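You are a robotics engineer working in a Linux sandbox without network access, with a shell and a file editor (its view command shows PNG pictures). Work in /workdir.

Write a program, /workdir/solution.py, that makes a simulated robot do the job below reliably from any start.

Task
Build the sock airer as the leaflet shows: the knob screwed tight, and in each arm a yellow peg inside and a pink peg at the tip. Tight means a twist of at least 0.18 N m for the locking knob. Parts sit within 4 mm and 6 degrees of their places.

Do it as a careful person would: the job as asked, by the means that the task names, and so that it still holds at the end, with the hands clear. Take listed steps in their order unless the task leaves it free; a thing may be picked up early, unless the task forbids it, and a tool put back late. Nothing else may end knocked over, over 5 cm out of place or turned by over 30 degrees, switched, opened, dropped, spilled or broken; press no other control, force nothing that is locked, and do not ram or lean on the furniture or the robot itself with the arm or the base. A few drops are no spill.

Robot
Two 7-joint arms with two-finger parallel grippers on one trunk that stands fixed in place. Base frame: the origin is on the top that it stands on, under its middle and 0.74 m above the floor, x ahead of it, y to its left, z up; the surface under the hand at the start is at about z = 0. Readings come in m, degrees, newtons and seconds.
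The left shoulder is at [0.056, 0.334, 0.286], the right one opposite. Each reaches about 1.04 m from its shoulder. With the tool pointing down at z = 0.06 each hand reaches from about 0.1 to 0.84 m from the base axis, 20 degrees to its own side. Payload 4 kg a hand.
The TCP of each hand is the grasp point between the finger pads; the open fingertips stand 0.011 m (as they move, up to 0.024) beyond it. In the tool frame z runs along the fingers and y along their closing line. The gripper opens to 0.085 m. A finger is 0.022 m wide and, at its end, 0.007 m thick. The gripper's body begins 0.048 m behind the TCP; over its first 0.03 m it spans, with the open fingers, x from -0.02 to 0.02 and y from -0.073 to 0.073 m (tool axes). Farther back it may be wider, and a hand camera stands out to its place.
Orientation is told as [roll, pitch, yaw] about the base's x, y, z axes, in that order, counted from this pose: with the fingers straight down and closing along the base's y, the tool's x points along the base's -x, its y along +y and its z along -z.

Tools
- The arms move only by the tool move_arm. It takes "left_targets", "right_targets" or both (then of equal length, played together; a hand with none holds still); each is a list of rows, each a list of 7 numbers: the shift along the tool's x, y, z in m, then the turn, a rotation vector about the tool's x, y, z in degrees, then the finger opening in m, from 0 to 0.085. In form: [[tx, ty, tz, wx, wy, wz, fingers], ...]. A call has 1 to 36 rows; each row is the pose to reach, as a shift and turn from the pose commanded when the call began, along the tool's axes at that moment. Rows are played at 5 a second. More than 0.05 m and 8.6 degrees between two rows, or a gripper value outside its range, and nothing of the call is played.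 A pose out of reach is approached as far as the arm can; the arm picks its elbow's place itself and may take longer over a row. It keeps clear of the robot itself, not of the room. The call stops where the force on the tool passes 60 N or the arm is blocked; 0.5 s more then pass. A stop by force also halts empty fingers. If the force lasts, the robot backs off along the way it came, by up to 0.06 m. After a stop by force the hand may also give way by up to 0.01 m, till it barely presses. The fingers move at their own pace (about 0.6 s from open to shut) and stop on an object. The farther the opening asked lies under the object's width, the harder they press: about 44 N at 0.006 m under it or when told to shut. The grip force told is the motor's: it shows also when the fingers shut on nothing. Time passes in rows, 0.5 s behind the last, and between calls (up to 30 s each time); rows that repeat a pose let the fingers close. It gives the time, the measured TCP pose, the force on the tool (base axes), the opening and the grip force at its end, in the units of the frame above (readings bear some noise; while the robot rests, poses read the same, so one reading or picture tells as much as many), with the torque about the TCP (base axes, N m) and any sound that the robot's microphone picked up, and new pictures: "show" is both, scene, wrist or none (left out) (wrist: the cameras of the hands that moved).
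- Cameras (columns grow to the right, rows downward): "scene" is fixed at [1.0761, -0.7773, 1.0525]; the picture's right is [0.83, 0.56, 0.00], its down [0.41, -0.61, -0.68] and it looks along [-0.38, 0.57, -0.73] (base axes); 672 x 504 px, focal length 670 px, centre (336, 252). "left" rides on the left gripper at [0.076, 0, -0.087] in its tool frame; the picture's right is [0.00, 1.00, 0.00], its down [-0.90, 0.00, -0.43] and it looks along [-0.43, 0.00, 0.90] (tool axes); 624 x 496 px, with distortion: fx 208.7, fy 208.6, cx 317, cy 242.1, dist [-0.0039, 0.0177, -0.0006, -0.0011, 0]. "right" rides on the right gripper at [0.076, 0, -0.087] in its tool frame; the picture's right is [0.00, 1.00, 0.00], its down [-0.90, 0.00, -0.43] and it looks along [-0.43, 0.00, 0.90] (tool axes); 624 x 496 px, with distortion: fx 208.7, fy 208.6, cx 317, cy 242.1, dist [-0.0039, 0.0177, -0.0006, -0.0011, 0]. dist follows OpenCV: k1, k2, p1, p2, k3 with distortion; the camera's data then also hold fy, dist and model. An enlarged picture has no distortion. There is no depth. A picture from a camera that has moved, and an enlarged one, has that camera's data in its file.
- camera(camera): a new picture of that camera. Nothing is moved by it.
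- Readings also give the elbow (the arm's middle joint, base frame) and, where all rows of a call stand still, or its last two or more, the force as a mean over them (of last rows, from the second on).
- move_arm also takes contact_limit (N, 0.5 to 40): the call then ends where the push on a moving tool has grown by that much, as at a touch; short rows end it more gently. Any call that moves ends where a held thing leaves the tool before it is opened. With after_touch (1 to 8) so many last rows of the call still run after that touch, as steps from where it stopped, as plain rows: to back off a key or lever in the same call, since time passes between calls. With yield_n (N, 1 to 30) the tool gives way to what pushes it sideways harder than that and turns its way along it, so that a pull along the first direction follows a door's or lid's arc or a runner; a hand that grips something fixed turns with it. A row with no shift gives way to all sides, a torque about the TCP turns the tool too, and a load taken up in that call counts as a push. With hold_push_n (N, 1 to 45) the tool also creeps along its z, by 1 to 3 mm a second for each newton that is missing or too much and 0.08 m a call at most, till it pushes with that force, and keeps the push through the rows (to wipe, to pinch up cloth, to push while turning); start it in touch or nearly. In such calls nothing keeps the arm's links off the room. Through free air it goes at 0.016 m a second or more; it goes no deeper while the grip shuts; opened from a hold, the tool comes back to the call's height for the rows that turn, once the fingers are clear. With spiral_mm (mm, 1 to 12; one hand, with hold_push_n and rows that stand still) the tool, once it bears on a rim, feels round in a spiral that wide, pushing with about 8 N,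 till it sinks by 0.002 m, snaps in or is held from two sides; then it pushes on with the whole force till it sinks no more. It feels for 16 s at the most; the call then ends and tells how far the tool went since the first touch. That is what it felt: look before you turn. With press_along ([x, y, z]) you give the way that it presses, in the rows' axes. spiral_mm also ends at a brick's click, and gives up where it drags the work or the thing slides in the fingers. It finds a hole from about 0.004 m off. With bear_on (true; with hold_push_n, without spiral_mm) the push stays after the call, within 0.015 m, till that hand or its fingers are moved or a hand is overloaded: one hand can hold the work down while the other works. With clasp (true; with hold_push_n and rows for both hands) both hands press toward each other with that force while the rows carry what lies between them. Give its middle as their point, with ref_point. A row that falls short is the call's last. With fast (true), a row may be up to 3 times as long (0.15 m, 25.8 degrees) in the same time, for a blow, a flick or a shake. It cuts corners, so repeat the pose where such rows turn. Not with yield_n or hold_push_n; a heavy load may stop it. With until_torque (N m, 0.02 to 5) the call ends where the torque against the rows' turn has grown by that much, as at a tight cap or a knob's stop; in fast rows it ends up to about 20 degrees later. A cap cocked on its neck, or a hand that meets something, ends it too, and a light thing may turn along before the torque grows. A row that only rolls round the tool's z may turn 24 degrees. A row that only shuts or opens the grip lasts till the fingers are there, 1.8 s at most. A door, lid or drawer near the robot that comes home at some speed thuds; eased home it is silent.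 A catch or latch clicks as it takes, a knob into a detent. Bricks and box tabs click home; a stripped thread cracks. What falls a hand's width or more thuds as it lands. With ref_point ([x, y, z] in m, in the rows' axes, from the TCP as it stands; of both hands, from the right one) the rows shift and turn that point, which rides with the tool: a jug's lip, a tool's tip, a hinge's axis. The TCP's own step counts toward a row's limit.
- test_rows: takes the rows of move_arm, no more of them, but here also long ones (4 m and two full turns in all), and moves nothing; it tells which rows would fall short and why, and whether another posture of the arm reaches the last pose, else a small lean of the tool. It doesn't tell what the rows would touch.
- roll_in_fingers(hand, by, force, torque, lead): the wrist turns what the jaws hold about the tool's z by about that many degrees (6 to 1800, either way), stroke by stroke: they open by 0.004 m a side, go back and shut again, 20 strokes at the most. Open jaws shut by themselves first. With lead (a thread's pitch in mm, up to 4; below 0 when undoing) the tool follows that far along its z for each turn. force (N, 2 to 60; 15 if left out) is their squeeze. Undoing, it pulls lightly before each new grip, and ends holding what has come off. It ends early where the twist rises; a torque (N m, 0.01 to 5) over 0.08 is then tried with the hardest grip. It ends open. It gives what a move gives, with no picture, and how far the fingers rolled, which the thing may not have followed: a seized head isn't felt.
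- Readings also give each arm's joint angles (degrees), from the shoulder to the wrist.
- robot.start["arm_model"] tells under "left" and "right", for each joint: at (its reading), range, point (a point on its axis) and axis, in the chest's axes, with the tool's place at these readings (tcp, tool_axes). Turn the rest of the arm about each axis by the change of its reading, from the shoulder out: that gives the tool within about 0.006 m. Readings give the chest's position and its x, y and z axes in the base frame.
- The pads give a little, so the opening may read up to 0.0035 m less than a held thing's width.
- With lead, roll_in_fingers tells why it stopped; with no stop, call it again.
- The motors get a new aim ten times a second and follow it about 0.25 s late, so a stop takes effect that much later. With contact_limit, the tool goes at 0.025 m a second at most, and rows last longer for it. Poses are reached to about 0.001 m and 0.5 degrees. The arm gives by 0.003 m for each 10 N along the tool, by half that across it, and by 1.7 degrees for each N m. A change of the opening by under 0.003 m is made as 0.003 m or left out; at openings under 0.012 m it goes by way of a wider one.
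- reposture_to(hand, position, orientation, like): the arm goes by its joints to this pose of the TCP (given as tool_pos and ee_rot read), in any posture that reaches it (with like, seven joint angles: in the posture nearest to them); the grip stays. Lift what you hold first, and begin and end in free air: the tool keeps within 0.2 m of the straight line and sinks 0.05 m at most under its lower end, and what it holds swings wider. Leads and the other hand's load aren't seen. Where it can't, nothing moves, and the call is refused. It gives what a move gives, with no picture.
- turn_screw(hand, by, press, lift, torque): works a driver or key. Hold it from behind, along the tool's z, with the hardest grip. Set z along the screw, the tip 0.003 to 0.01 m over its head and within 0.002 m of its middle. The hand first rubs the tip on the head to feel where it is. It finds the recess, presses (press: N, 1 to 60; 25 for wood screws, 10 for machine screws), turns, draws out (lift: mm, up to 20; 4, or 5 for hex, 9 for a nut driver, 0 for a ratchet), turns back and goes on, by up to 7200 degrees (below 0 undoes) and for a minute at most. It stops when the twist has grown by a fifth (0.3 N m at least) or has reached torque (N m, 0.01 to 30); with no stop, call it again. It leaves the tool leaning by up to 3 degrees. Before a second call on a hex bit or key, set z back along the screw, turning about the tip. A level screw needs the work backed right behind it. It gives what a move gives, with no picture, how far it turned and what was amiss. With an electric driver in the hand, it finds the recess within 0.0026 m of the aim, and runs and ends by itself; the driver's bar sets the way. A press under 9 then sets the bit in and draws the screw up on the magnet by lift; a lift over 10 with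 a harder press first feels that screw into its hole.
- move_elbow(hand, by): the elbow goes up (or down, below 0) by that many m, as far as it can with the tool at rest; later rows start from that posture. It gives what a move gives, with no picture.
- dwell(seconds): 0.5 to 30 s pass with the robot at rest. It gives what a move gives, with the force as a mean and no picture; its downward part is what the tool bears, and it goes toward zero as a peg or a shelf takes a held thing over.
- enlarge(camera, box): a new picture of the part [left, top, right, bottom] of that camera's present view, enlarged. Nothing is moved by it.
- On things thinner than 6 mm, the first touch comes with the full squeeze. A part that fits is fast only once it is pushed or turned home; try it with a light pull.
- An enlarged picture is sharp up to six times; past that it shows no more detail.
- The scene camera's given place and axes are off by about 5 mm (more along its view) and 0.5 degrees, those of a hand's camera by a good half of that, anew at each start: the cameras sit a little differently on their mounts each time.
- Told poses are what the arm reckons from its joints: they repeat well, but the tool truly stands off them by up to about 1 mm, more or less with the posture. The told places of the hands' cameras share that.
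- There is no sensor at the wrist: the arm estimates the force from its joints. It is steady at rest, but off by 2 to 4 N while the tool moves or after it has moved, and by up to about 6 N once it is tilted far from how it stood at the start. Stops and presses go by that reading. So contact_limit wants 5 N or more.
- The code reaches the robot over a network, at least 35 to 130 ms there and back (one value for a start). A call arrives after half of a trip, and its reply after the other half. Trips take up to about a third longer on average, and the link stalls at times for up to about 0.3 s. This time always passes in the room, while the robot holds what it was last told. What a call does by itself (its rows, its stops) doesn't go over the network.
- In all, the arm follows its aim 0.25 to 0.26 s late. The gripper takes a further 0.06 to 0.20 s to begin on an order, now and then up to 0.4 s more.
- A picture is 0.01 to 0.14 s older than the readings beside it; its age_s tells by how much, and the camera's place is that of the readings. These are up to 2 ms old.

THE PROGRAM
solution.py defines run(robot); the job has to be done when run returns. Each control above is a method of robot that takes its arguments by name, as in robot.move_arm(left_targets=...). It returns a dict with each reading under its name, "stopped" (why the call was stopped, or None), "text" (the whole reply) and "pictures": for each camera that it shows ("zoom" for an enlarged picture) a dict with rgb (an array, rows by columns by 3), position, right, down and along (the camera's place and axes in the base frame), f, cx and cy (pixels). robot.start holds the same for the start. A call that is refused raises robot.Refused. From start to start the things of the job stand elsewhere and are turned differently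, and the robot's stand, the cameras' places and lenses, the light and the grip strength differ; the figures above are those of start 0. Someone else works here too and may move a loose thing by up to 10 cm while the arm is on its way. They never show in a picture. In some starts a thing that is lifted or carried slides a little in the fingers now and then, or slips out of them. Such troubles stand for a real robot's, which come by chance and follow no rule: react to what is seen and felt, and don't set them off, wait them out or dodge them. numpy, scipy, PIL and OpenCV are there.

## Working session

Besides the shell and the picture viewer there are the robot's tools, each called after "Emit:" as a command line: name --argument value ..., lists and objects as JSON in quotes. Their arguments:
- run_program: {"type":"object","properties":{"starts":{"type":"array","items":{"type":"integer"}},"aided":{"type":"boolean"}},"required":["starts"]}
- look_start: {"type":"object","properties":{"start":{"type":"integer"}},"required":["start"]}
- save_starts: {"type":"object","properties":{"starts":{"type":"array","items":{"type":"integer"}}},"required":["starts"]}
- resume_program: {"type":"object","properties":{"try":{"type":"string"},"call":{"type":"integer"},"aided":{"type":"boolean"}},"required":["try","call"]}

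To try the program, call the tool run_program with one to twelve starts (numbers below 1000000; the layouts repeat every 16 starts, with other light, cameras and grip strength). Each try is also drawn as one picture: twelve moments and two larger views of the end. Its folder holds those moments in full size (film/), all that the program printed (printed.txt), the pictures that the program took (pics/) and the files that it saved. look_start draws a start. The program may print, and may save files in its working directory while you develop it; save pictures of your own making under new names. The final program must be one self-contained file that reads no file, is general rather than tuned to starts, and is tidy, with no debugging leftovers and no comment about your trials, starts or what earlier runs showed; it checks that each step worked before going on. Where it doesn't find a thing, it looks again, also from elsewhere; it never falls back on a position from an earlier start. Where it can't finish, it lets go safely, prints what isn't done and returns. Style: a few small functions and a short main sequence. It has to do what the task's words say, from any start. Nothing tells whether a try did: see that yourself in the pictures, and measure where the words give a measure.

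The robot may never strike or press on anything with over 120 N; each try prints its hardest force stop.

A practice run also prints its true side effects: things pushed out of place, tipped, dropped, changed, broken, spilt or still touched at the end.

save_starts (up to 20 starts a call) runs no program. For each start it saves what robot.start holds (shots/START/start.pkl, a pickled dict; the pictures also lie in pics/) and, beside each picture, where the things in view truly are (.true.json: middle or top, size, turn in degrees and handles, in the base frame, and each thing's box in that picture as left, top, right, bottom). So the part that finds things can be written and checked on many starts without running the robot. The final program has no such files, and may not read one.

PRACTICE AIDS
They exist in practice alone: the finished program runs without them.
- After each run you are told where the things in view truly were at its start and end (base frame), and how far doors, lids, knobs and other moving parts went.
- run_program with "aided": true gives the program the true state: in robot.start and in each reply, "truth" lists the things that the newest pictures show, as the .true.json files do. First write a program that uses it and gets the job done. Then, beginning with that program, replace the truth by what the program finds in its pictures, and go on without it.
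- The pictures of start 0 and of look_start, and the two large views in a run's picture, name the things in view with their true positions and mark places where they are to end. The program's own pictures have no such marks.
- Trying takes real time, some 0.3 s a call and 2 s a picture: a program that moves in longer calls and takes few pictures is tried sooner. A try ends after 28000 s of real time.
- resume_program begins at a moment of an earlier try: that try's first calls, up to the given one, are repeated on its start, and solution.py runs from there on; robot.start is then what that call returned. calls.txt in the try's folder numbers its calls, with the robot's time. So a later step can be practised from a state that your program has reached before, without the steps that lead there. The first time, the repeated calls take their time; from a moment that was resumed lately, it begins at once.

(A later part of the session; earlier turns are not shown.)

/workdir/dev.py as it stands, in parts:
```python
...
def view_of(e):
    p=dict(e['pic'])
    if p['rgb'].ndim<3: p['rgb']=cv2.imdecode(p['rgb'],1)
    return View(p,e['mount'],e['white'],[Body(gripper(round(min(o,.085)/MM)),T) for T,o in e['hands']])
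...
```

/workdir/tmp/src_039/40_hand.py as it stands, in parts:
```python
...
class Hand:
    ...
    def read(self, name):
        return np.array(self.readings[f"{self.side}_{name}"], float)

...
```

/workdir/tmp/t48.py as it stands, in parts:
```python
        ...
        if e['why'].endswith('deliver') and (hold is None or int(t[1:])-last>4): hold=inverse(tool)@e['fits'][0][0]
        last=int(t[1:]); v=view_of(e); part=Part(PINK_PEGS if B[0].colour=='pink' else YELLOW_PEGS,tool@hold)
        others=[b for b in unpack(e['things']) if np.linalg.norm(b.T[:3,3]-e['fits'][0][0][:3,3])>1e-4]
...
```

```bash
cd /workdir && cat src/80_handling.py src/90_main.py
```

```text
# ---------------------------------------------------------------- handling parts

CLEAR_HEIGHT, MOUTH, LEAD_IN = 0.178, 2.5 * MM, 5.5 * MM
GIVE = 0.7 * MM  # of the robot, for each newton
ARM_HINGE, ARM_STIFFNESS, MOST_SAG = 8 * MM, 0.11, 4.5  # a clamped arm sags about a point: N m a degree, degrees
KNOB_PITCH, KNOB_TORQUE = 1.25, 0.28
HUB_PLAY, ARM_PLAY = 6, 6  # degrees to either side, on the hexagon and in a socket
HUB_LEAD = 2  # degrees that the hub is set ahead, since the knob drags it along
AROUND_ARM = 48  # the opening in mm


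def grip(hand, T, width):
    """Closes in on a grip from just behind it and shuts the fingers; backs off if they don't get the part."""
    opening = hand.asked
    hand.trim(back(T, 0.025))
    if not hand.line(T, contact_limit=8) or gap(hand.T, T)[0] < 0.002:
        hand.trim(T)
        hand.fingers(0)
        if abs(hand.opening - width) <= 4:
            return
        hand.fingers(opening)
    hand.line(back(hand.T, HOVER))
    raise Trouble("the fingers did not get the part")


def let_go(hand, opening):
    hand.held = None
    hand.fingers(opening)
    hand.line(back(hand.T, HOVER))


def pick_up(room, kind):
    """Lifts the part of a kind that is best to get, after a close look; one that needs a better grip goes onto the table."""
    planner = Planner(room, kind)
    plan = planner.pickup(room.lying(kind))
    for looks in range(4):
        if plan is None:
            raise Trouble(f"there is no room to grip the {kind.name}")
        hand, part, T = plan.hand, plan.part, plan.part.T @ plan.grasp.T
        distance, angle = gap(back(T, HOVER), hand.T)
        if looks and distance < 0.015 and angle < 12:
            break
        with room.trying(T):
            room.go(hand, back(T, HOVER), plan.opening, [T, *plan.away])
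            if looks < 3:
                measure_loose(room, hand, part)
                plan = planner.pickup([part], stay=hand)
    hand.asked, (*way, away) = min(plan.opening, OPEN), plan.away
    with room.trying(T):
        grip(hand, T, plan.grasp.width)
        hand.take(part)
        if hand.play(through([T, *way]), contact_limit=12):
            hand.line(T)
            let_go(hand, plan.opening)
            raise Trouble(f"the {kind.name} does not come free")
    hand.line(away)
    if not plan.onward:
        put_down(room, hand)


def pass_over(room, giver, plan):
    """Hands the held part to the other hand, high over the table."""
    part, taker = giver.held, giver.other
    room.go(giver, plan.place @ inverse(giver.hold))
    seen = measure_held(room, giver)
    T = part.T @ plan.grasp.T
    taker.travel(back(T, HOVER), room.things, plan.opening, [T])
    if not measure_held(room, giver, taker) and not seen:
        raise Trouble(f"the {part.kind.name} is not seen well in the fingers")
    distance, angle = gap(part.T @ plan.grasp.T, T)
    if distance > 0.015 or angle > 15:
        raise Trouble(f"the {part.kind.name} has moved in the fingers")
    grip(taker, part.T @ plan.grasp.T, plan.grasp.width)
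    taker.take(part)
    let_go(giver, plan.release)


def put_down(room, hand):
    """Lays the held part on a free spot of the table, amid the things that stand there."""
    def resting(lean):
        T = pose(R=DOWN @ turn(Y, lean))
        return shifted(T, -Z * min(part.at(T @ hand.hold).bottom, Body(gripper(hand.opening), T).bottom))

    def option_at(i):
        space = min(separation(body, others, 0.035) for body in (part.at(poses[i] @ hand.hold), Body(gripper(opening), poses[i])))
        if space > 0.005 and hand.reaches([back(poses[i], HOVER), poses[i]], others):
            return Spot(strains[i] + 400 * (0.035 - space), poses[i])
        return None

    part, others, opening = hand.held, room.obstacles(hand, hand.held), min(hand.opening + 14, OPEN)
    border = ConvexHull(np.vstack([apply(body.T, body.solid.corners)[:, :2] for body in room.fixtures.values()])).equations
    flattest = min(map(resting, (0, -15, 15, -30, 30)), key=lambda T: part.at(T @ hand.hold).middle[2])
    poses = np.array([upright((x, y, 0), yaw) @ flattest for x in np.arange(0.2, 0.8, 0.04) for y in np.arange(-0.5, 0.5, 0.04)
                      for yaw in range(0, 360, 45) if (border @ (x, y, 1)).max() < -0.05]).reshape(-1, 4, 4)
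    strains = hand.kinematics.strain(poses)
    spot, room.stale = cheapest(strains, option_at), True
    if spot is None:
        raise Trouble("there is no place to put the part down")
    room.go(hand, back(spot.T, HOVER), onward=[spot.T])
    hand.line(spot.T, 0.004, contact_limit=6)
    let_go(hand, opening)


def enter(hand, mouth, feel):
    """Lowers the part from just over its seat into the mouth, with feel also by feeling round.

    Gives the force that was read in free air, or None if the part did not go in.
    """
    inside = shifted(mouth, -Z * (MOUTH + LEAD_IN))
    hand.line(shifted(mouth, Z * 0.002), contact_limit=8)
    rest = hand.force
    hand.trim(mouth)
    hand.line(inside, 0.002, contact_limit=7)
    if feel and hand.T[2, 3] > inside[2, 3] + 0.002:
        hand.play([hand.T] * 2, hold_push_n=9, spiral_mm=4, press_along=(-hand.T[2, :3]).tolist())
    return rest if hand.T[2, 3] < inside[2, 3] + 0.002 else None


def push(hand, seat, distance, limit, rest, firm):
    """Pushes down by a distance, if firm till it bears with the limit's force, and eases off; gives how far it got.

    The tool leans along with an arm of the airer that sags under the push.
    """
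    start = aim = hand.T
    lever = seat.place[0, 3] - ARM_HINGE if seat.holder.solid is ARM else 0.0
    sunk, sag, force, easing = 0.0, 0.0, 0.0, False
    for _ in range(30):
        ahead = distance + firm * (0.003 + 0.3 * lever) - (start[2, 3] - hand.T[2, 3])
        easing = easing or force > limit or ahead < MM
        if easing and force < 3:
            break
        sunk += -force * GIVE if easing else np.clip(min((limit + 3 - force) * GIVE, ahead), 0.002, 0.006)
        sag = 0.0 if easing else np.clip(force * lever / ARM_STIFFNESS, sag, min(sag + 2, MOST_SAG))
        last, aim = aim, swung(shifted(start, -Z * sunk), seat.T[:3, 3], seat.T[:3, 1], sag)
        hand.line(hand.T @ inverse(last) @ aim)
        force = hand.force[2] - rest[2]
    return start[2, 3] - hand.T[2, 3]


def withdraw(hand, height):
    """Lifts the tool straight to a height, unless the held part sticks; tells whether it came free."""
    before = hand.T
    if hand.line(shifted(before, Z * (height - before[2, 3])), 0.003, contact_limit=8) and hand.T[2, 3] < height - 0.004:
        hand.trim(before)
        return False
    return True


def screw(hand):
    """Turns the knob down the stud, stroke by stroke; tells whether it got so tight that a further try does not turn it."""
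    hand.held, axis = None, hand.T[:2, 3]
    for _ in range(6):
        reply = hand.call("roll_in_fingers", hand=hand.side, by=1800, lead=KNOB_PITCH, torque=KNOB_TORQUE, force=15)
        hand.asked = hand.opening
        if "torque asked" in (reply["stopped"] or "") and reply.get("fingers rolled", 0) < 10:
            return True
        if np.linalg.norm(hand.T[:2, 3] - axis) > 0.005:  # at the end of its range the wrist may stray
            hand.line(pose((*axis, hand.T[2, 3]), turn(Z, yaw_of(hand.T) - 135) @ DOWN), contact_limit=8)
    return False


def beside_seat(room, hand, seat, home):
    """Tool poses that hold the part clear of the airer and beside its seat, first where the seat is best seen."""
    def hiding(T):
        sight = unit(apply(inverse(T @ CAMERA), points))
        blocked = hidden(points, apply(T, CAMERA[:3, 3]), [Body(gripper(hand.opening), T), hand.held.at(T @ hand.hold)])
        return np.mean(blocked | (sight[:, 2] < 0.68))

    points, others = apply(seat.holder.T, seat.holder.solid.skin), room.obstacles(hand, hand.held)
    points = points[np.linalg.norm(points - seat.T[:3, 3], axis=1) < 0.04]
    final = home @ inverse(hand.hold)
    over = shifted(final, Z * (CLEAR_HEIGHT - hand.held.at(home).bottom))
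    poses = np.array([shifted(over, turn(Z, yaw_of(seat.T) + way) @ (reach, 0, 0))
                      for reach in (0.032, 0.07, 0.12) for way in range(0, 360, 45)])
    costs = [hiding(T) + 6 * gap(T, over)[0] for T in poses] + np.minimum(hand.kinematics.strain(poses), 20) / 20
    return (T for T in poses[np.argsort(costs)]
            if hand.tool_room(T, others, 0.006) > 0.005 and hand.reaches([T, over, final], others))


def sight_seat(room, hand, plan, attempt):
    """Holds the part beside its seat and measures both, from one side or else from another."""
    home = plan.seat.T @ plan.spin
    for T in list(itertools.islice(beside_seat(room, hand, plan.seat, home), attempt, attempt + 8, 2)):
        room.go(hand, T, onward=[home @ inverse(hand.hold)])
        if measure_held(room, hand) and measure_seat(room, hand, plan.seat):
            return
    raise Trouble(f"the {hand.held.kind.name} and its seat are not seen as they should be")


def try_seat(room, hand, plan, yaw, feel):
    """Brings the part over its seat and pushes it in. If that fails, it lifts it off again; tells whether it is in."""
    part, seat, kind = hand.held, plan.seat, hand.held.kind
    T = seat.T @ plan.spin @ upright((0, 0, 0), yaw) @ inverse(hand.hold)
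    over = shifted(T, Z * (CLEAR_HEIGHT - part.at(seat.T).bottom))
    hand.line(over)
    rest = enter(hand, shifted(T, Z * (kind.entry + MOUTH)), feel)
    if rest is not None:
        distance = hand.T[2, 3] - T[2, 3] - plan.short
        travel = push(hand, seat, distance, kind.force, rest, firm=not plan.short)
        measure_held(room, hand)
        offset = seat.offset(part.T)
        if travel > min(0.006, distance - 0.003) and offset.aside < 0.006 and offset.above < kind.entry - 0.004 and offset.angle < 15:
            return True
    return not withdraw(hand, over[2, 3])


def insert(room, hand, planner, plan):
    """Measures the held part against its seat and pushes it in. After a miss it looks again and feels for the way."""
    part = hand.held
    for attempt, yaw in enumerate((0, 0, 6, -6) if part.kind is HUBS else (0, 0, 0)):
        sight_seat(room, hand, plan, attempt)
        plan = planner.delivery_to(hand, part, inverse(hand.hold), hand.opening, plan.seat, plan.spin)
        if plan is None:
            part.mishaps += 1
            return
        with contextlib.suppress(Slipped):
            if not try_seat(room, hand, plan, yaw, feel=attempt > 0):
                continue
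        return leave_in_seat(room, hand, plan)
    raise Trouble(f"the {part.kind.name} does not go into its seat")


def leave_in_seat(room, hand, plan):
    """Lets go of a part that is in its seat, a knob that is held squarely only once it is screwed down."""
    part, seat = hand.held, plan.seat
    room.loose.remove(part)
    seat.part = part
    square = hand.opening > 20 and hand.hold[2, 2] < -0.997 and np.linalg.norm(hand.hold[:2, 3]) < 0.0025
    if part.kind is KNOBS:
        seat.tight = square and screw(hand)
    let_go(hand, max(plan.opening, hand.asked))
    inspect(room, seat, hand)


def fingertips_at(T, point, opening, R):
    """The tool pose, turned as given, that has its fingertips at a point in mm of a frame."""
    return pose(apply(T, np.array(point) * MM), R) @ pose(-Z * fingertip(opening) * MM)


def hover_over(room, part, frame, point, opening, yaws, leans):
    """Brings the handiest hand over a point of a seated part; gives it, and its pose with the fingertips there."""
    others, heading = room.besides(part), yaw_of(frame)
    poses = np.array([fingertips_at(frame, point, opening, turn(Z, heading + yaw) @ DOWN @ turn(Y, lean))
                      for yaw in yaws for lean in leans])
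    costs = np.array([hand.kinematics.strain(poses) + turning_cost(hand.T, poses) for hand in room.hands])
    for h, i in zip(*np.unravel_index(np.argsort(costs, axis=None)[:np.isfinite(costs).sum()], costs.shape)):
        hand, T = room.hands[h], poses[i]
        if clearance(Body(gripper(opening), T), others, ROOMY) > TIGHTEST and hand.reaches([back(T, HOVER), T], room.obstacles(hand, part)):
            room.go(hand, back(T, HOVER), opening, [T])
            return hand, T
    raise Trouble(f"no hand gets at the {part.kind.name}")


def approach(room, seat):
    """Looks at a seated part and brings the fingers over it, or round the knob; gives the hand and its pose at the part."""
    part, (point, opening) = seat.part, seat.kind.drive
    hand, T = hover_over(room, part, part.T, point, opening, range(0, 360, 30), (0,) if part.kind is KNOBS else (0, -15, 15))
    inspect(room, seat, hand)
    T = fingertips_at(part.T, point, opening, T[:3, :3])
    room.go(hand, back(T, HOVER), opening, [T])
    if part.kind is KNOBS:
        hand.trim(back(T, 0.02))
        hand.line(T, contact_limit=8)
    return hand, T


def drive_home(room, seat):
    """Presses a part that stands proud into its seat with the fingertips, or screws the knob down."""
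    hand, T = approach(room, seat)
    part, seat.drives = seat.part, seat.drives + 1
    if part.kind is KNOBS:
        seat.tight = screw(hand)
    else:
        hand.trim(shifted(T, Z * 0.006))
        push(hand, seat, seat.offset(part.T).above + 0.007, part.kind.force + 4 * min(seat.drives, 3), hand.force, firm=True)
    hand.line(back(T, HOVER))
    inspect(room, seat, hand)


def take_arm(room, seat):
    """Shuts the fingers on a seated arm where it belongs, which swings it back in its socket; gives the hand."""
    seat.drives += 1
    frame = seat.part.T @ upright((0, 0, 0), -seat.swing)
    hand, T = hover_over(room, seat.part, frame, (72, 0, 0), AROUND_ARM, (0, 180), (0, -20, 20, -40, 40))
    grip(hand, T, 19)
    hand.trim(T)
    return hand


def slacken(room, seat):
    """Undoes the knob by most of a turn, and notes how far the hub has gone along."""
    hand, _ = approach(room, seat)
    seat.home = seat.tight = False
    hand.call("roll_in_fingers", hand=hand.side, by=-240, lead=-KNOB_PITCH, force=40)
    let_go(hand, hand.asked)
    review(room)


def centre_hub(room, seat):
    """Turns the hub back by an arm, with the knob slack, and rocks it to both sides in case the stand has turned too."""
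    seat.drives += 1
    for knob_seat in room.seats_for(KNOBS):
        slacken(room, knob_seat)
    hand = take_arm(room, min(room.seats_for(ARMS), key=lambda other: (other.drives, other.part.middle[0])))
    twist, rocking = np.clip(seat.swing, -HUB_PLAY, HUB_PLAY), np.array([0, 0.5, 1, 0.5, 0, -0.5, -1, -0.5])
    poses = [swung(hand.T, seat.T[:3, 3], Z, angle - twist) for angle in (*(HUB_PLAY + ARM_PLAY) * rocking, HUB_LEAD)]
    hand.play(through([hand.T, *poses]), contact_limit=15)
    hand.trim(poses[-1])
    room.stand.T = room.stand.T @ upright((0, 0, 0), seat.swing - twist)
    room.move(seat.part, seat.part.T @ upright((0, 0, 0), HUB_LEAD - twist))
    let_go(hand, AROUND_ARM)


def deliver(room, hand):
    """Takes the held part on: into a seat, to the other hand if that one can do better, or else back to the table."""
    part = hand.held
    if part.mishaps > 2:
        return put_down(room, hand)
    measure_held(room, hand)
    planner, held = Planner(room, part.kind), (hand, part, inverse(hand.hold), hand.opening)
    delivery = planner.delivery(*held)
    handover = planner.handover(*held) if delivery is None or delivery.cost > 8 else None
    if handover and (delivery is None or handover.cost + 2 < delivery.cost):
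        return pass_over(room, hand, handover)
    if delivery is None:
        raise Trouble(f"the {part.kind.name} cannot go in as it is held")
    return insert(room, hand, planner, delivery)
# ---------------------------------------------------------------- the job

CROOKED = {HUBS: 3.2, ARMS: 2.5}  # degrees


def next_step(room, kind):
    """Does the next thing that brings a part of this kind nearer to its seat."""
    holding = [hand for hand in room.hands if hand.held]
    proud = [seat for seat in room.seats_for(kind) if seat.part and not seat.home]
    if holding:
        deliver(room, holding[0])
    elif proud:
        (inspect if proud[0].missed else drive_home)(room, proud[0])
    elif room.lying(kind) and not room.stale:
        pick_up(room, kind)
    else:
        survey(room, kind)
        if not room.lying(kind):
            raise Trouble(f"no {kind.name} is in sight")


def in_order(room, kinds):
    """Reviews the airer and straightens its hub and arms; tells whether all parts of these kinds were as they should be."""
    review(room)
    movable = room.seats_for(ARMS) if YELLOW_PEGS in kinds else room.seats_for(HUBS, ARMS)
    crooked = [seat for seat in movable if abs(seat.swing) > CROOKED[seat.kind] and seat.drives < 4]
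    for seat in crooked[::-1]:
        if seat.kind is ARMS:
            let_go(take_arm(room, seat), AROUND_ARM)
        else:
            centre_hub(room, seat)
    return not crooked and not any(room.unfinished(kind) for kind in kinds)


def take_stock(room):
    """After a mishap: notes what has left the fingers and draws the hands away from the work."""
    for hand in room.hands:
        if hand.held and hand.opening < 4:
            room.leads.append((hand.held.middle, hand.held.kind))
            hand.held = None
        elif hand.held:
            hand.held.mishaps += 1
        rows = straight(hand.T, shifted(hand.T, Z * 0.04), 0.01)
        if (hand.T[2, 3] < LOW and hand.passable(hand.T, hand.posture, rows, room.besides(hand.held))
                and not withdraw(hand, rows[-1][2, 3])):
            let_go(hand, hand.opening + 14)


def mount_all(room, kind, problems):
    """Fits all parts of a kind and reviews the airer; after a mishap it looks round anew. Tells whether it got done."""
    lost, kinds = not room.fixtures, KINDS[:KINDS.index(kind) + 1]
    for _ in range(18 + 7 * kind.count):
        try:
            if lost:
                get_bearings(room)
                lost = False
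            if not room.seats_for(kind):
                room.add_seats(kind)
            due = [other for other in kinds if room.unfinished(other)]
            if due:
                next_step(room, due[0])
            elif kind is HUBS or in_order(room, kinds):
                return True
        except problems as problem:
            print(f"Looking again: {problem}.")
            with contextlib.suppress(*problems):
                take_stock(room)
            lost = True
    return False


def run(robot):
    room, problems = Room(robot), (Trouble, robot.Refused)
    all(mount_all(room, kind, problems) for kind in KINDS)
    for hand in room.hands:
        with contextlib.suppress(*problems):
            if hand.held:
                put_down(room, hand)
        with contextlib.suppress(*problems):
            hand.park(room.things)
    undone = [f"{kind.name} ({room.unfinished(kind)} of {kind.count})" for kind in KINDS if room.unfinished(kind)]
    print("Not done: " + ", ".join(undone) if undone else "The airer is built.")
```

```bash
cd /workdir && cat dev.py exp/dbg.py build.py; ls runs | tail -40
```

```text
# development helpers: load the sources, draw overlays
import glob,pickle,json,time,sys
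for f in sorted(glob.glob('/workdir/src/*.py')): exec(compile(open(f).read(),f,'exec'))
np.set_printoptions(precision=2,suppress=True,linewidth=170)
def draw(view,bodies,others=(),sc=1,text=''):
    im=cv2.resize(view.image[:,:,::-1].clip(0,255).astype(np.uint8),None,fx=sc,fy=sc,interpolation=cv2.INTER_CUBIC)
    for b in bodies:
        i,o=visible_edges(b,view,[x for x in others if x is not b]);e=b.solid.edges
        p=view.project(apply(b.T,e.points[i]-e.along[i]*.3));q=view.project(apply(b.T,e.points[i]+e.along[i]*.3))
        col={'pink':(255,0,0),'yellow':(0,0,0),'blue':(0,255,255)}.get(b.colour,(0,0,255))
        for a,c in zip(p,q): cv2.line(im,tuple(((a+.5)*sc*16-8).astype(int)),tuple(((c+.5)*sc*16-8).astype(int)),col,1,cv2.LINE_AA,4)
    cv2.putText(im,text,(4,14),0,0.5,(0,0,255),1)
    return im
def sheet(ims,out='tmp/a.png',cols=3,sc=1):
    H=max(i.shape[0] for i in ims);W=max(i.shape[1] for i in ims);M=np.zeros((-(-len(ims)//cols)*H,cols*W,3),np.uint8)
    for k,i in enumerate(ims): M[k//cols*H:k//cols*H+i.shape[0],k%cols*W:k%cols*W+i.shape[1]]=i
    cv2.imwrite(out,M if sc==1 else cv2.resize(M,None,fx=sc,fy=sc,interpolation=cv2.INTER_AREA))
def show6(x): return np.round(x*[1e3,1e3,1e3,57.3,57.3,57.3],2)
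SOL=dict(STAND=STAND,HEXAGON=HEXAGON,STUD=STUD,HUB=HUB,ARM=ARM,KNOB=KNOB,PEG=PEG,PEG_TRAY=PEG_TRAY,ARM_TRAY=ARM_TRAY,LEAFLET=LEAFLET,COLUMN=COLUMN,UPPER_ARM=UPPER_ARM,FOREARM=FOREARM)
def rundir(run): return glob.glob(f'/workdir/runs/{run}*')[0]
WH=pickle.load(open('/workdir/tmp/white.pkl','rb'))
def load(run):
    L={e['tag']:e for e in pickle.load(open(rundir(run)+'/log.pkl','rb'))}
    for e in L.values(): e.setdefault('white',WH.get((rundir(run).split('/')[-1],e.get('side')),np.ones(3)))
    return L
def view_of(e):
    p=dict(e['pic'])
    if p['rgb'].ndim<3: p['rgb']=cv2.imdecode(p['rgb'],1)
    return View(p,e['mount'],e['white'],[Body(gripper(round(min(o,.085)/MM)),T) for T,o in e['hands']])
def unpack(L): return [Body(SOL[n],T,c) for n,T,c in L]
def bodies_of(e): return unpack(e.get('bodies',[]))
class Rb: pass
def room_at(run,tag,ql=None,qr=None):
    """a Room as known at a logged view, with the arms in given postures (parked if None)"""
    d=pickle.load(open(rundir(run)+'/room.pkl','rb')); r=Rb(); r.start=d['start']; room=Room(r); e=load(run)[tag]
    for b in unpack(e['things']):
        name={id(LEAFLET):'leaflet',id(STAND):'stand',id(PEG_TRAY):'peg tray',id(ARM_TRAY):'arm tray'}.get(id(b.solid))
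        if name: room.fixtures[name]=b
        else: room.loose.append(Part([k for k in KINDS if k.solid is b.solid and k.colour==b.colour][0],b.T))
    for kind in KINDS:
        if not all(s.part for s in room.seats): break
        room.add_seats(kind)
        for s in room.free_seats(kind):
            for p in room.lying(kind):
                o=s.offset(p.T)
                if o.aside<0.006 and abs(o.above)<0.01 and not s.part: s.part=p; s.home=True; room.loose.remove(p)
    for h,q,m in zip(room.hands,(ql,qr),d['mounts']): h.mount=m; set_q(h,h.parked_posture if q is None else q)
    return room
def set_q(h,q):
    T=h.kinematics.forward(np.array([q],float))[0][0]
    h.readings.update({h.side+'_joint angles':list(q),h.side+'_tool_pos':T[:3,3],h.side+'_ee_rot':Rotation.from_matrix(T[:3,:3]@DOWN).as_euler('xyz',True)})
def nm(b): return next((k for k,v in SOL.items() if v is b.solid),'GRIP')
def why_route(h,goal,obstacles,onward,pr=print):
    begin=h.read('joint angles'); pr('q',begin.round(),'from',(h.T[:3,3]*1e3).round(),'to',(goal[:3,3]*1e3).round(),goal[:3,2].round(2),'tool room',[round(h.tool_room(T,obstacles,0.012)*1e3,1) for T in (h.T,goal)],'postures',[q.round() for q in h.postures([goal,*onward],obstacles)])
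    for rows in list(h.routes(h.T,goal))[::2]:
        poses=rows+through([goal,*onward]); P=[begin]
        for T in poses: P.append(h.kinematics.settle(P[-1][None],T[None],2)[0])
        m=h.kinematics.margin(np.array(P),np.array([h.T,*poses])); i=m[1:].argmin()
        R=[min(h.tool_room(T,obstacles,0.012) if k<len(rows) else 1,h.limb_room(q,obstacles,0.012)) for k,(T,q) in enumerate(zip(poses,P[1:]))]; j=np.argmin(R)
        w=min(((separation(a,[b],0.02),nm(a),nm(b)) for a in [Body(gripper(h.opening),poses[j]),*h.limbs(P[j+1])] for b in obstacles))
        pr(len(rows),'margin',m[1:].min().round(),'at',i,P[i+1].round(),'jump',np.abs(np.diff(P,axis=0)).max().round(),'room',round(min(R)*1e3,1),'at',j,w[1:])
import pickle,time,sys
np.set_printoptions(precision=2,suppress=True,linewidth=200)
LOG=[]; OUT=open('trace.txt','w'); CLOCK=[0,time.time()]
_print=print
def say(*a): _print(f'{CLOCK[0]:6.1f}/{time.time()-CLOCK[1]:4.0f}',*a,file=OUT,flush=True)
def show6(x): return np.round(x*[1e3,1e3,1e3,57.3,57.3,57.3],1)
NAMES={id(v):k for k,v in dict(STAND=STAND,HEXAGON=HEXAGON,STUD=STUD,HUB=HUB,ARM=ARM,KNOB=KNOB,PEG=PEG,PEG_TRAY=PEG_TRAY,ARM_TRAY=ARM_TRAY,LEAFLET=LEAFLET,COLUMN=COLUMN,UPPER_ARM=UPPER_ARM,FOREARM=FOREARM).items()}
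def pack(bodies): return [(NAMES[id(b.solid)],b.T.copy(),b.colour) for b in bodies if id(b.solid) in NAMES]
def where(T): return f"p={np.round(T[:3,3]*1e3,1)} yaw={yaw_of(T):.1f} tilt={tilt_of(T):.1f}"
def caller(n=2):
    f=sys._getframe(n); names=[]
    while f and len(names)<2:
        if f.f_code.co_name not in('inner','best_fit','refit','<genexpr>','<listcomp>','<lambda>','line','play') and not f.f_code.co_name.startswith('_'): names.append(f.f_code.co_name)
        f=f.f_back
    return '<'.join(names)
_call=Hand.call; NCALL=[0]
def _call2(self,control,**k):
    r=_call(self,control,**k); CLOCK[0]=r.get('time',CLOCK[0]); NCALL[0]+=1
    if control!='enlarge':
        rows=k.get(self.side+'_targets',[])
        say(f"   c{NCALL[0]} {self.side[0]} {control if not rows else len(rows)} {caller()} p={np.round(self.T[:3,3]*1e3,1)} F={self.read('wrist_force')} op={self.read('opening')*1e3:.1f}",self.read('joint angles').round() if len(rows)>5 or not rows else '',(r['stopped'] or '')[:130],*[l[:200] for l in r['text'].split('\n') if l.split(':')[0] not in r and 'mean' not in l and 'stopped' not in l][:2])
    return r
Hand.call=_call2
_look=Hand.look
def _look2(self,point=None,radius=1.0):
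    v=_look(self,point,radius); p=dict(self.readings['pictures']['zoom']); p['rgb']=cv2.imencode('.jpg',p['rgb'],[1,93,cv2.IMWRITE_JPEG_SAMPLING_FACTOR,cv2.IMWRITE_JPEG_SAMPLING_FACTOR_444])[1]
    v.entry=dict(tag=f'v{len(LOG)}',why=caller(),pic=p,mount=self.mount,white=self.white,side=self.side,hands=[(x.T,x.opening*MM) for x in (self,self.other)],point=point,things=pack(ROOM[0].things),bodies=[],fits=[]); LOG.append(v.entry)
    tr=self.readings.get('truth'); v.entry['truth']=tr
    if tr and point is not None and v.entry['why'].startswith(('inspect','measure_loose')):
        try:
            things=tr if isinstance(tr,list) else tr['things']; t=min(things,key=lambda t:np.linalg.norm(np.array(t['centre'])-point))
            say('  truth',t['name'],t['centre'],t['yaw'],t['tilt'],t['foot_top_z'])
        except Exception as x: say('  truth?',repr(x),str(tr)[:200])
    return v
Hand.look=_look2
DEPTH=[0]
def _wrap(name):
    fn=globals()[name]
    def inner(body,*a,**k):
        DEPTH[0]+=1; t=time.time()
        try: f=fn(body,*a,**k)
        finally: DEPTH[0]-=1
        if not DEPTH[0]:
            views=[x for y in a for x in (y if isinstance(y,list) else [y]) if isinstance(x,View)]
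            e=views[0].entry; e['bodies']+=pack([body.at(f.T)]); e['fits'].append((body.T.copy(),f.score,f.seen))
            say(f" fit {e['tag']} {caller()} {body.colour or ''}{NAMES[id(body.solid)]} {where(f.T)} score={f.score:.2f} seen={f.seen:.0f} cov={f.covered:.2f} d={show6(difference(f.T,body.T))} {time.time()-t:.1f}s")
        return f
    globals()[name]=inner
for _n in('fit','best_fit','refit'):
    if _n in globals(): _wrap(_n)
_identify=identify
def identify(kind,view,rough,others,likely=None):
    DEPTH[0]+=1; t=time.time()
    try: f=_identify(kind,view,rough,others,likely)
    finally: DEPTH[0]-=1
    e=view.entry; e['bodies']+=pack([Part(kind,f.T)]); e['fits'].append((rough,f.score,f.seen)); e['likely']=likely
    say(f" idn {e['tag']} {caller()} {kind.name} {where(f.T)} score={f.score:.2f} seen={f.seen:.0f} cov={f.covered:.2f}", '' if likely is None else f'd={show6(difference(f.T,likely))}',f"{time.time()-t:.1f}s")
    return f
def _step(name,owner=None):
    fn=getattr(owner,name) if owner else globals()[name]
    def inner(*a,**k):
        if not owner: say('>>',name,*[x.side if isinstance(x,Hand) else x.name if isinstance(x,Kind) else x.kind.name if isinstance(x,Seat) else '' for x in a])
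        t=time.time(); r=fn(*a,**k)
        if owner: say('  plan',name,r and {k:(round(float(v),3) if isinstance(v,float) else v.side if isinstance(v,Hand) else (v.family,v.width) if isinstance(v,Grasp) else np.round(v.T[:3,3]*1e3) if isinstance(v,(Seat,Body)) else v if isinstance(v,int) else '') for k,v in r._asdict().items() if k not in('away','spin','place')},f'{time.time()-t:.1f}s')
        elif name in('enter','screw','push','withdraw'): say('<<',name,r)
        elif name=='inspect': say('<< inspect home',a[1].home)
        return r
    setattr(owner,name,inner) if owner else globals().__setitem__(name,inner)
for _n in 'survey pick_up pass_over put_down enter push withdraw screw insert leave_in_seat drive_home take_arm centre_hub review inspect look_down slacken take_stock explore'.split(): _step(_n)
for _n in ('pickup','handover'): _step(_n,Planner)
TROUBLES=[]
def print(*a):
    say('!!',*a); TROUBLES.append(f"{CLOCK[0]:.0f}:"+' '.join(map(str,a)).replace('Looking again: ','').replace('the ','')); save()
    if len(TROUBLES)>MAXT: raise KeyboardInterrupt
MAXT=8
_run=run
def run(robot):
    import traceback
    try: _run(robot)
    except KeyboardInterrupt: pass
    except Exception: say(traceback.format_exc()); _print(traceback.format_exc()[-600:])
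    finally:
        save(); _print(' | '.join(TROUBLES),f'real {time.time()-CLOCK[1]:.0f}s')
ROOM=[None]; _init=Room.__init__
def _init2(self,robot): _init(self,robot); ROOM[0]=self
Room.__init__=_init2
def save():
    room=ROOM[0]; pickle.dump(LOG,open('log.pkl','wb'))
    pickle.dump(dict(things=pack(room.things),mounts=[h.mount for h in room.hands],start={k:v for k,v in room.hands[0].robot.start.items() if k!='truth'}),open('room.pkl','wb'))
#!/usr/bin/env python3
# build.py [extra files...]: concatenates src/*.py and the given experiment files into solution.py
import sys,glob
files=sorted(glob.glob('/workdir/src/*.py'))+sys.argv[1:]
text='\n\n\n'.join(open(f).read().strip('\n') for f in files)+'\n'
compile(text,'solution.py','exec'); open('/workdir/solution.py','w').write(text); print(len(text.split('\n')),'lines')
029_start138
030_start138
031_start139
031_start140
031_start141
031_start142
032_start143
032_start152
032_start154
033_start155
033_start156
033_start157
033_start158
033_start159
033_start160
033_start161
033_start162
034_start159
035_start159
036_start130
036_start134
036_start140
036_start159
037_start160
037_start167
037_start168
037_start175
038_start168
039_start163
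039_start164
039_start165
039_start166
039_start170
039_start171
039_start172
039_start173
040_start164
040_start174
040_start177
040_start178
```

```bash
cd /workdir && python3 - <<'E'
s=open('tmp/t48.py').read()
s=s.replace("        last=int(t[1:]); v=view_of(e)","        if hold is None: continue\n        last=int(t[1:]); v=view_of(e)")
open('tmp/t48.py','w').write(s)
E
time python3 tmp/t48.py; grep '!!' runs/040_start164/trace.txt
```

```text
v97    seat ARM old 0.43 new 0.68 292 wash 0.24 d [-0.6 -0.9  0.3  0.3 -0.1  0.4]
v99    seat ARM old 0.53 new 0.75 259 wash 0.12 d [-0.7 -1.2  0.1  0.  -0.1  0.4]
v105 deliver yellow old [(0.52, 76), (0.51, 76)] new 0.50 76 cov 1.00 wash 0.00 d [0.7 2.3] final 0.50 2
v106 sight_seat yellow old [(0.82, 58)] new 0.71 80 cov 1.00 wash 0.00 d [1.6 0.8] final 0.71 1
v108 try_seat yellow old [(0.75, 38)] new 0.75 38 cov 1.00 wash 0.00 d [1.2 0.2] final 0.75 0
v111 deliver yellow old [(0.66, 78)] new 0.68 78 cov 1.00 wash 0.00 d [1.4 0.7] final 0.68 1
v112 sight_seat yellow old [(0.77, 78)] new 0.76 78 cov 1.00 wash 0.00 d [1.8 0.7] final 0.76 1
v113    seat ARM old 0.34 new 0.55 273 wash 0.38 d [-0.1  0.5  0.4  0.2  0.1  0.3]
v114 sight_seat yellow old [(0.81, 55)] new 0.82 56 cov 1.00 wash 0.00 d [1.9 0.2] final 0.82 0
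v116 try_seat yellow old [(0.79, 38)] new 0.76 39 cov 1.00 wash 0.00 d [2.1 0.6] final 0.76 1
v119 deliver yellow old [(0.48, 79), (0.48, 79)] new 0.48 79 cov 1.00 wash 0.00 d [0.8 1. ] final 0.48 1
v120 sight_seat yellow old [(0.81, 78)] new 0.81 78 cov 1.00 wash 0.00 d [1.4 1.2] final 0.81 1
v122 try_seat yellow old [(0.73, 37)] new 0.73 49 cov 1.00 wash 0.00 d [1.1 0.7] final 0.73 1
v125 deliver yellow old [(0.5, 71), (0.51, 71)] new 0.48 61 cov 1.00 wash 0.08 d [1.2 0.8] final 0.53 2
v126 sight_seat yellow old [(0.7, 76)] new 0.73 52 cov 1.00 wash 0.00 d [1.1 2.3] final 0.73 2
v128 try_seat yellow old [(0.93, 13)] new 0.96 26 cov 1.00 wash 0.00 d [2.3 0.4] final 0.96 0
v131 deliver yellow old [(0.55, 78), (0.6, 75)] new 0.38 73 cov 0.76 wash 0.21 d [3.8 1.1] final 0.38 1
v134 deliver yellow old [(0.83, 54)] new 0.83 54 cov 1.00 wash 0.00 d [1.6 1.3] final 0.83 1
v135 sight_seat yellow old [(0.79, 54)] new 0.80 54 cov 1.00 wash 0.00 d [1.4 1.1] final 0.80 1
v137 try_seat yellow old [(0.99, 14)] new 0.99 14 cov 1.00 wash 0.00 d [2.2 0.3] final 0.99 0
v141 deliver pink old [(0.68, 79)] new 0.70 79 cov 1.00 wash 0.00 d [0.9 1.7] final 0.70 2
v142 sight_seat pink old [(0.39, 75), (0.6, 57)] new 0.60 53 cov 1.00 wash 0.00 d [1.5 2.4] final 0.60 2
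v143    seat ARM old 0.33 new 0.50 232 wash 0.42 d [-0.8 -1.5  0.2  0.2  0.2  0.3]
v144 sight_seat pink old [(0.66, 32)] new 0.60 50 cov 1.00 wash 0.01 d [2.2 3. ] final 0.60 3
v145    seat ARM old 0.43 new 0.54 213 wash 0.34 d [-0.9 -1.6 -0.   0.1  0.   0.3]
v146 sight_seat pink old [(0.62, 38)] new 0.61 64 cov 1.00 wash 0.06 d [1.1 1.4] final 0.61 1
v147    seat ARM old 0.3 new 0.75 202 wash 0.11 d [-0.8 -1.4 -0.   0.1  0.2  0.3]
v148 sight_seat pink old [(0.85, 26)] new 0.60 39 cov 1.00 wash 0.40 d [0.9 1.8] final 0.60 2
v150 try_seat pink old [(0.66, 21)] new 0.63 49 cov 1.00 wash 0.09 d [1.1 3.3] final 0.63 3
v166    seat ARM old 0.53 new 0.76 236 wash 0.22 d [-0.6  0.1  0.2  0.2  0.2  0.2]
v185 deliver pink old [(0.74, 79)] new 0.74 79 cov 1.00 wash 0.00 d [1.5 1.7] final 0.74 2
v186 sight_seat pink old [(0.34, 55), (0.61, 53)] new 0.64 52 cov 1.00 wash 0.00 d [1.5 2.4] final 0.64 2
v187    seat ARM old 0.36 new 0.71 249 wash 0.19 d [-0.8 -2.1  0.   0.1  0.3  0.1]
v188 sight_seat pink old [(0.61, 55)] new 0.68 74 cov 1.00 wash 0.00 d [1.4 1.6] final 0.68 2
v190 try_seat pink old [(0.62, 38)] new 0.63 47 cov 1.00 wash 0.09 d [1.9 1. ] final 0.63 1
v206    seat ARM old 0.54 new 0.70 244 wash 0.30 d [-0.6  0.3  0.4  0.1  0.2  0.1]
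v225 deliver pink old [(0.42, 71), (0.46, 63)] new 0.43 71 cov 1.00 wash 0.07 d [1.  0.2] final 0.43 0
v226 sight_seat pink old [(0.33, 78), (0.54, 60)] new 0.48 78 cov 1.00 wash 0.00 d [1.1 0.6] final 0.48 1
v227    seat ARM old 0.41 new 0.59 213 wash 0.29 d [-0.6 -2.1  0.3  0.1  0.1  0. ]
v228 sight_seat pink old [(0.54, 57), (0.54, 57)] new 0.52 76 cov 1.00 wash 0.00 d [1.2 2.7] final 0.52 3
v229    seat ARM old 0.55 new 0.63 212 wash 0.22 d [-0.3 -2.2  0.   0.2  0.1  0. ]
v230 deliver pink old [(0.55, 48)] new 0.65 56 cov 1.00 wash 0.00 d [0.9 0.4] final 0.65 0
v231 sight_seat pink old [(0.61, 51), (0.75, 67)] new 0.82 56 cov 1.00 wash 0.00 d [0.6 0.4] final 0.82 0
v233 deliver pink old [(0.7, 79)] new 0.70 78 cov 1.00 wash 0.00 d [0.8 0.7] final 0.70 1
v234 sight_seat pink old [(0.32, 75), (0.55, 56)] new 0.53 74 cov 1.00 wash 0.00 d [1.1 0.3] final 0.53 0
v248 deliver pink old [(0.49, 23), (0.66, 47)] new 0.41 40 cov 1.00 wash 0.61 d [1.1 0.4] final 0.62 51
v249 sight_seat pink old [(0.72, 35), (0.79, 59)] new 0.82 54 cov 1.00 wash 0.00 d [0.9 0.3] final 0.82 0
v251 deliver pink old [(0.81, 55)] new 0.81 54 cov 1.00 wash 0.00 d [1.1 0.3] final 0.81 0
v252 sight_seat pink old [(0.52, 71), (0.52, 72)] new 0.62 77 cov 1.00 wash 0.00 d [1.7 0.9] final 0.62 1
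v254 try_seat pink old [(0.59, 36)] new 0.56 55 cov 1.00 wash 0.03 d [1.3 0.7] final 0.56 1
v257 deliver pink old [(0.53, 46), (0.59, 45)] new 0.52 45 cov 1.00 wash 0.62 d [1.6 0.5] final 0.52 1
v258 sight_seat pink old [(0.78, 79)] new 0.79 79 cov 1.00 wash 0.00 d [2.1 0.6] final 0.79 1
v259    seat ARM old 0.54 new 0.83 201 wash 0.03 d [-0.7  1.   0.2  0.2  0.2  0.5]
v260 sight_seat pink old [(0.76, 77)] new 0.76 77 cov 1.00 wash 0.00 d [1.5 0.5] final 0.76 0
v262 try_seat pink old [(0.62, 54)] new 0.73 37 cov 1.00 wash 0.00 d [1.6 0.3] final 0.73 0
v267 deliver pink old [(0.5, 23), (0.6, 38)] new 0.55 24 cov 1.00 wash 0.76 d [0.8 0.2] final 0.59 24
v268 sight_seat pink old [(0.38, 35), (0.7, 56)] new 0.70 56 cov 1.00 wash 0.00 d [4.  1.4] final 0.70 1
v270 deliver pink old [(0.75, 55)] new 0.79 54 cov 1.00 wash 0.00 d [4.3 1.4] final 0.79 1
v271 sight_seat pink old [(0.8, 58)] new 0.73 56 cov 1.00 wash 0.00 d [3.8 1.5] final 0.73 1
v273 try_seat pink old [(0.13, 14), (0.38, 29)] new 0.69 50 cov 1.00 wash 0.00 d [2.7 0.7] final 0.69 1
1056.6/1449 !! Looking again: the pink peg is not seen in its seat.
1095.5/1494 !! Looking again: the pink peg is not seen in its seat.
1188.8/1617 !! Looking again: the pink peg is not seen in its seat.
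1232.3/1666 !! Looking again: the pink peg is not seen in its seat.
1508.3/2083 !! Looking again: the fingers did not get the part.
1702.8/2341 !! Looking again: the pink peg is not where it was.
1761.2/2411 !! Looking again: the fingers did not get the part.
1882.4/2546 !! Looking again: no pink peg is in sight.
1949.5/2626 !! Looking again: the pink peg is not where it was.
real	0m16.564s
user	0m15.876s
sys	0m0.687s
```

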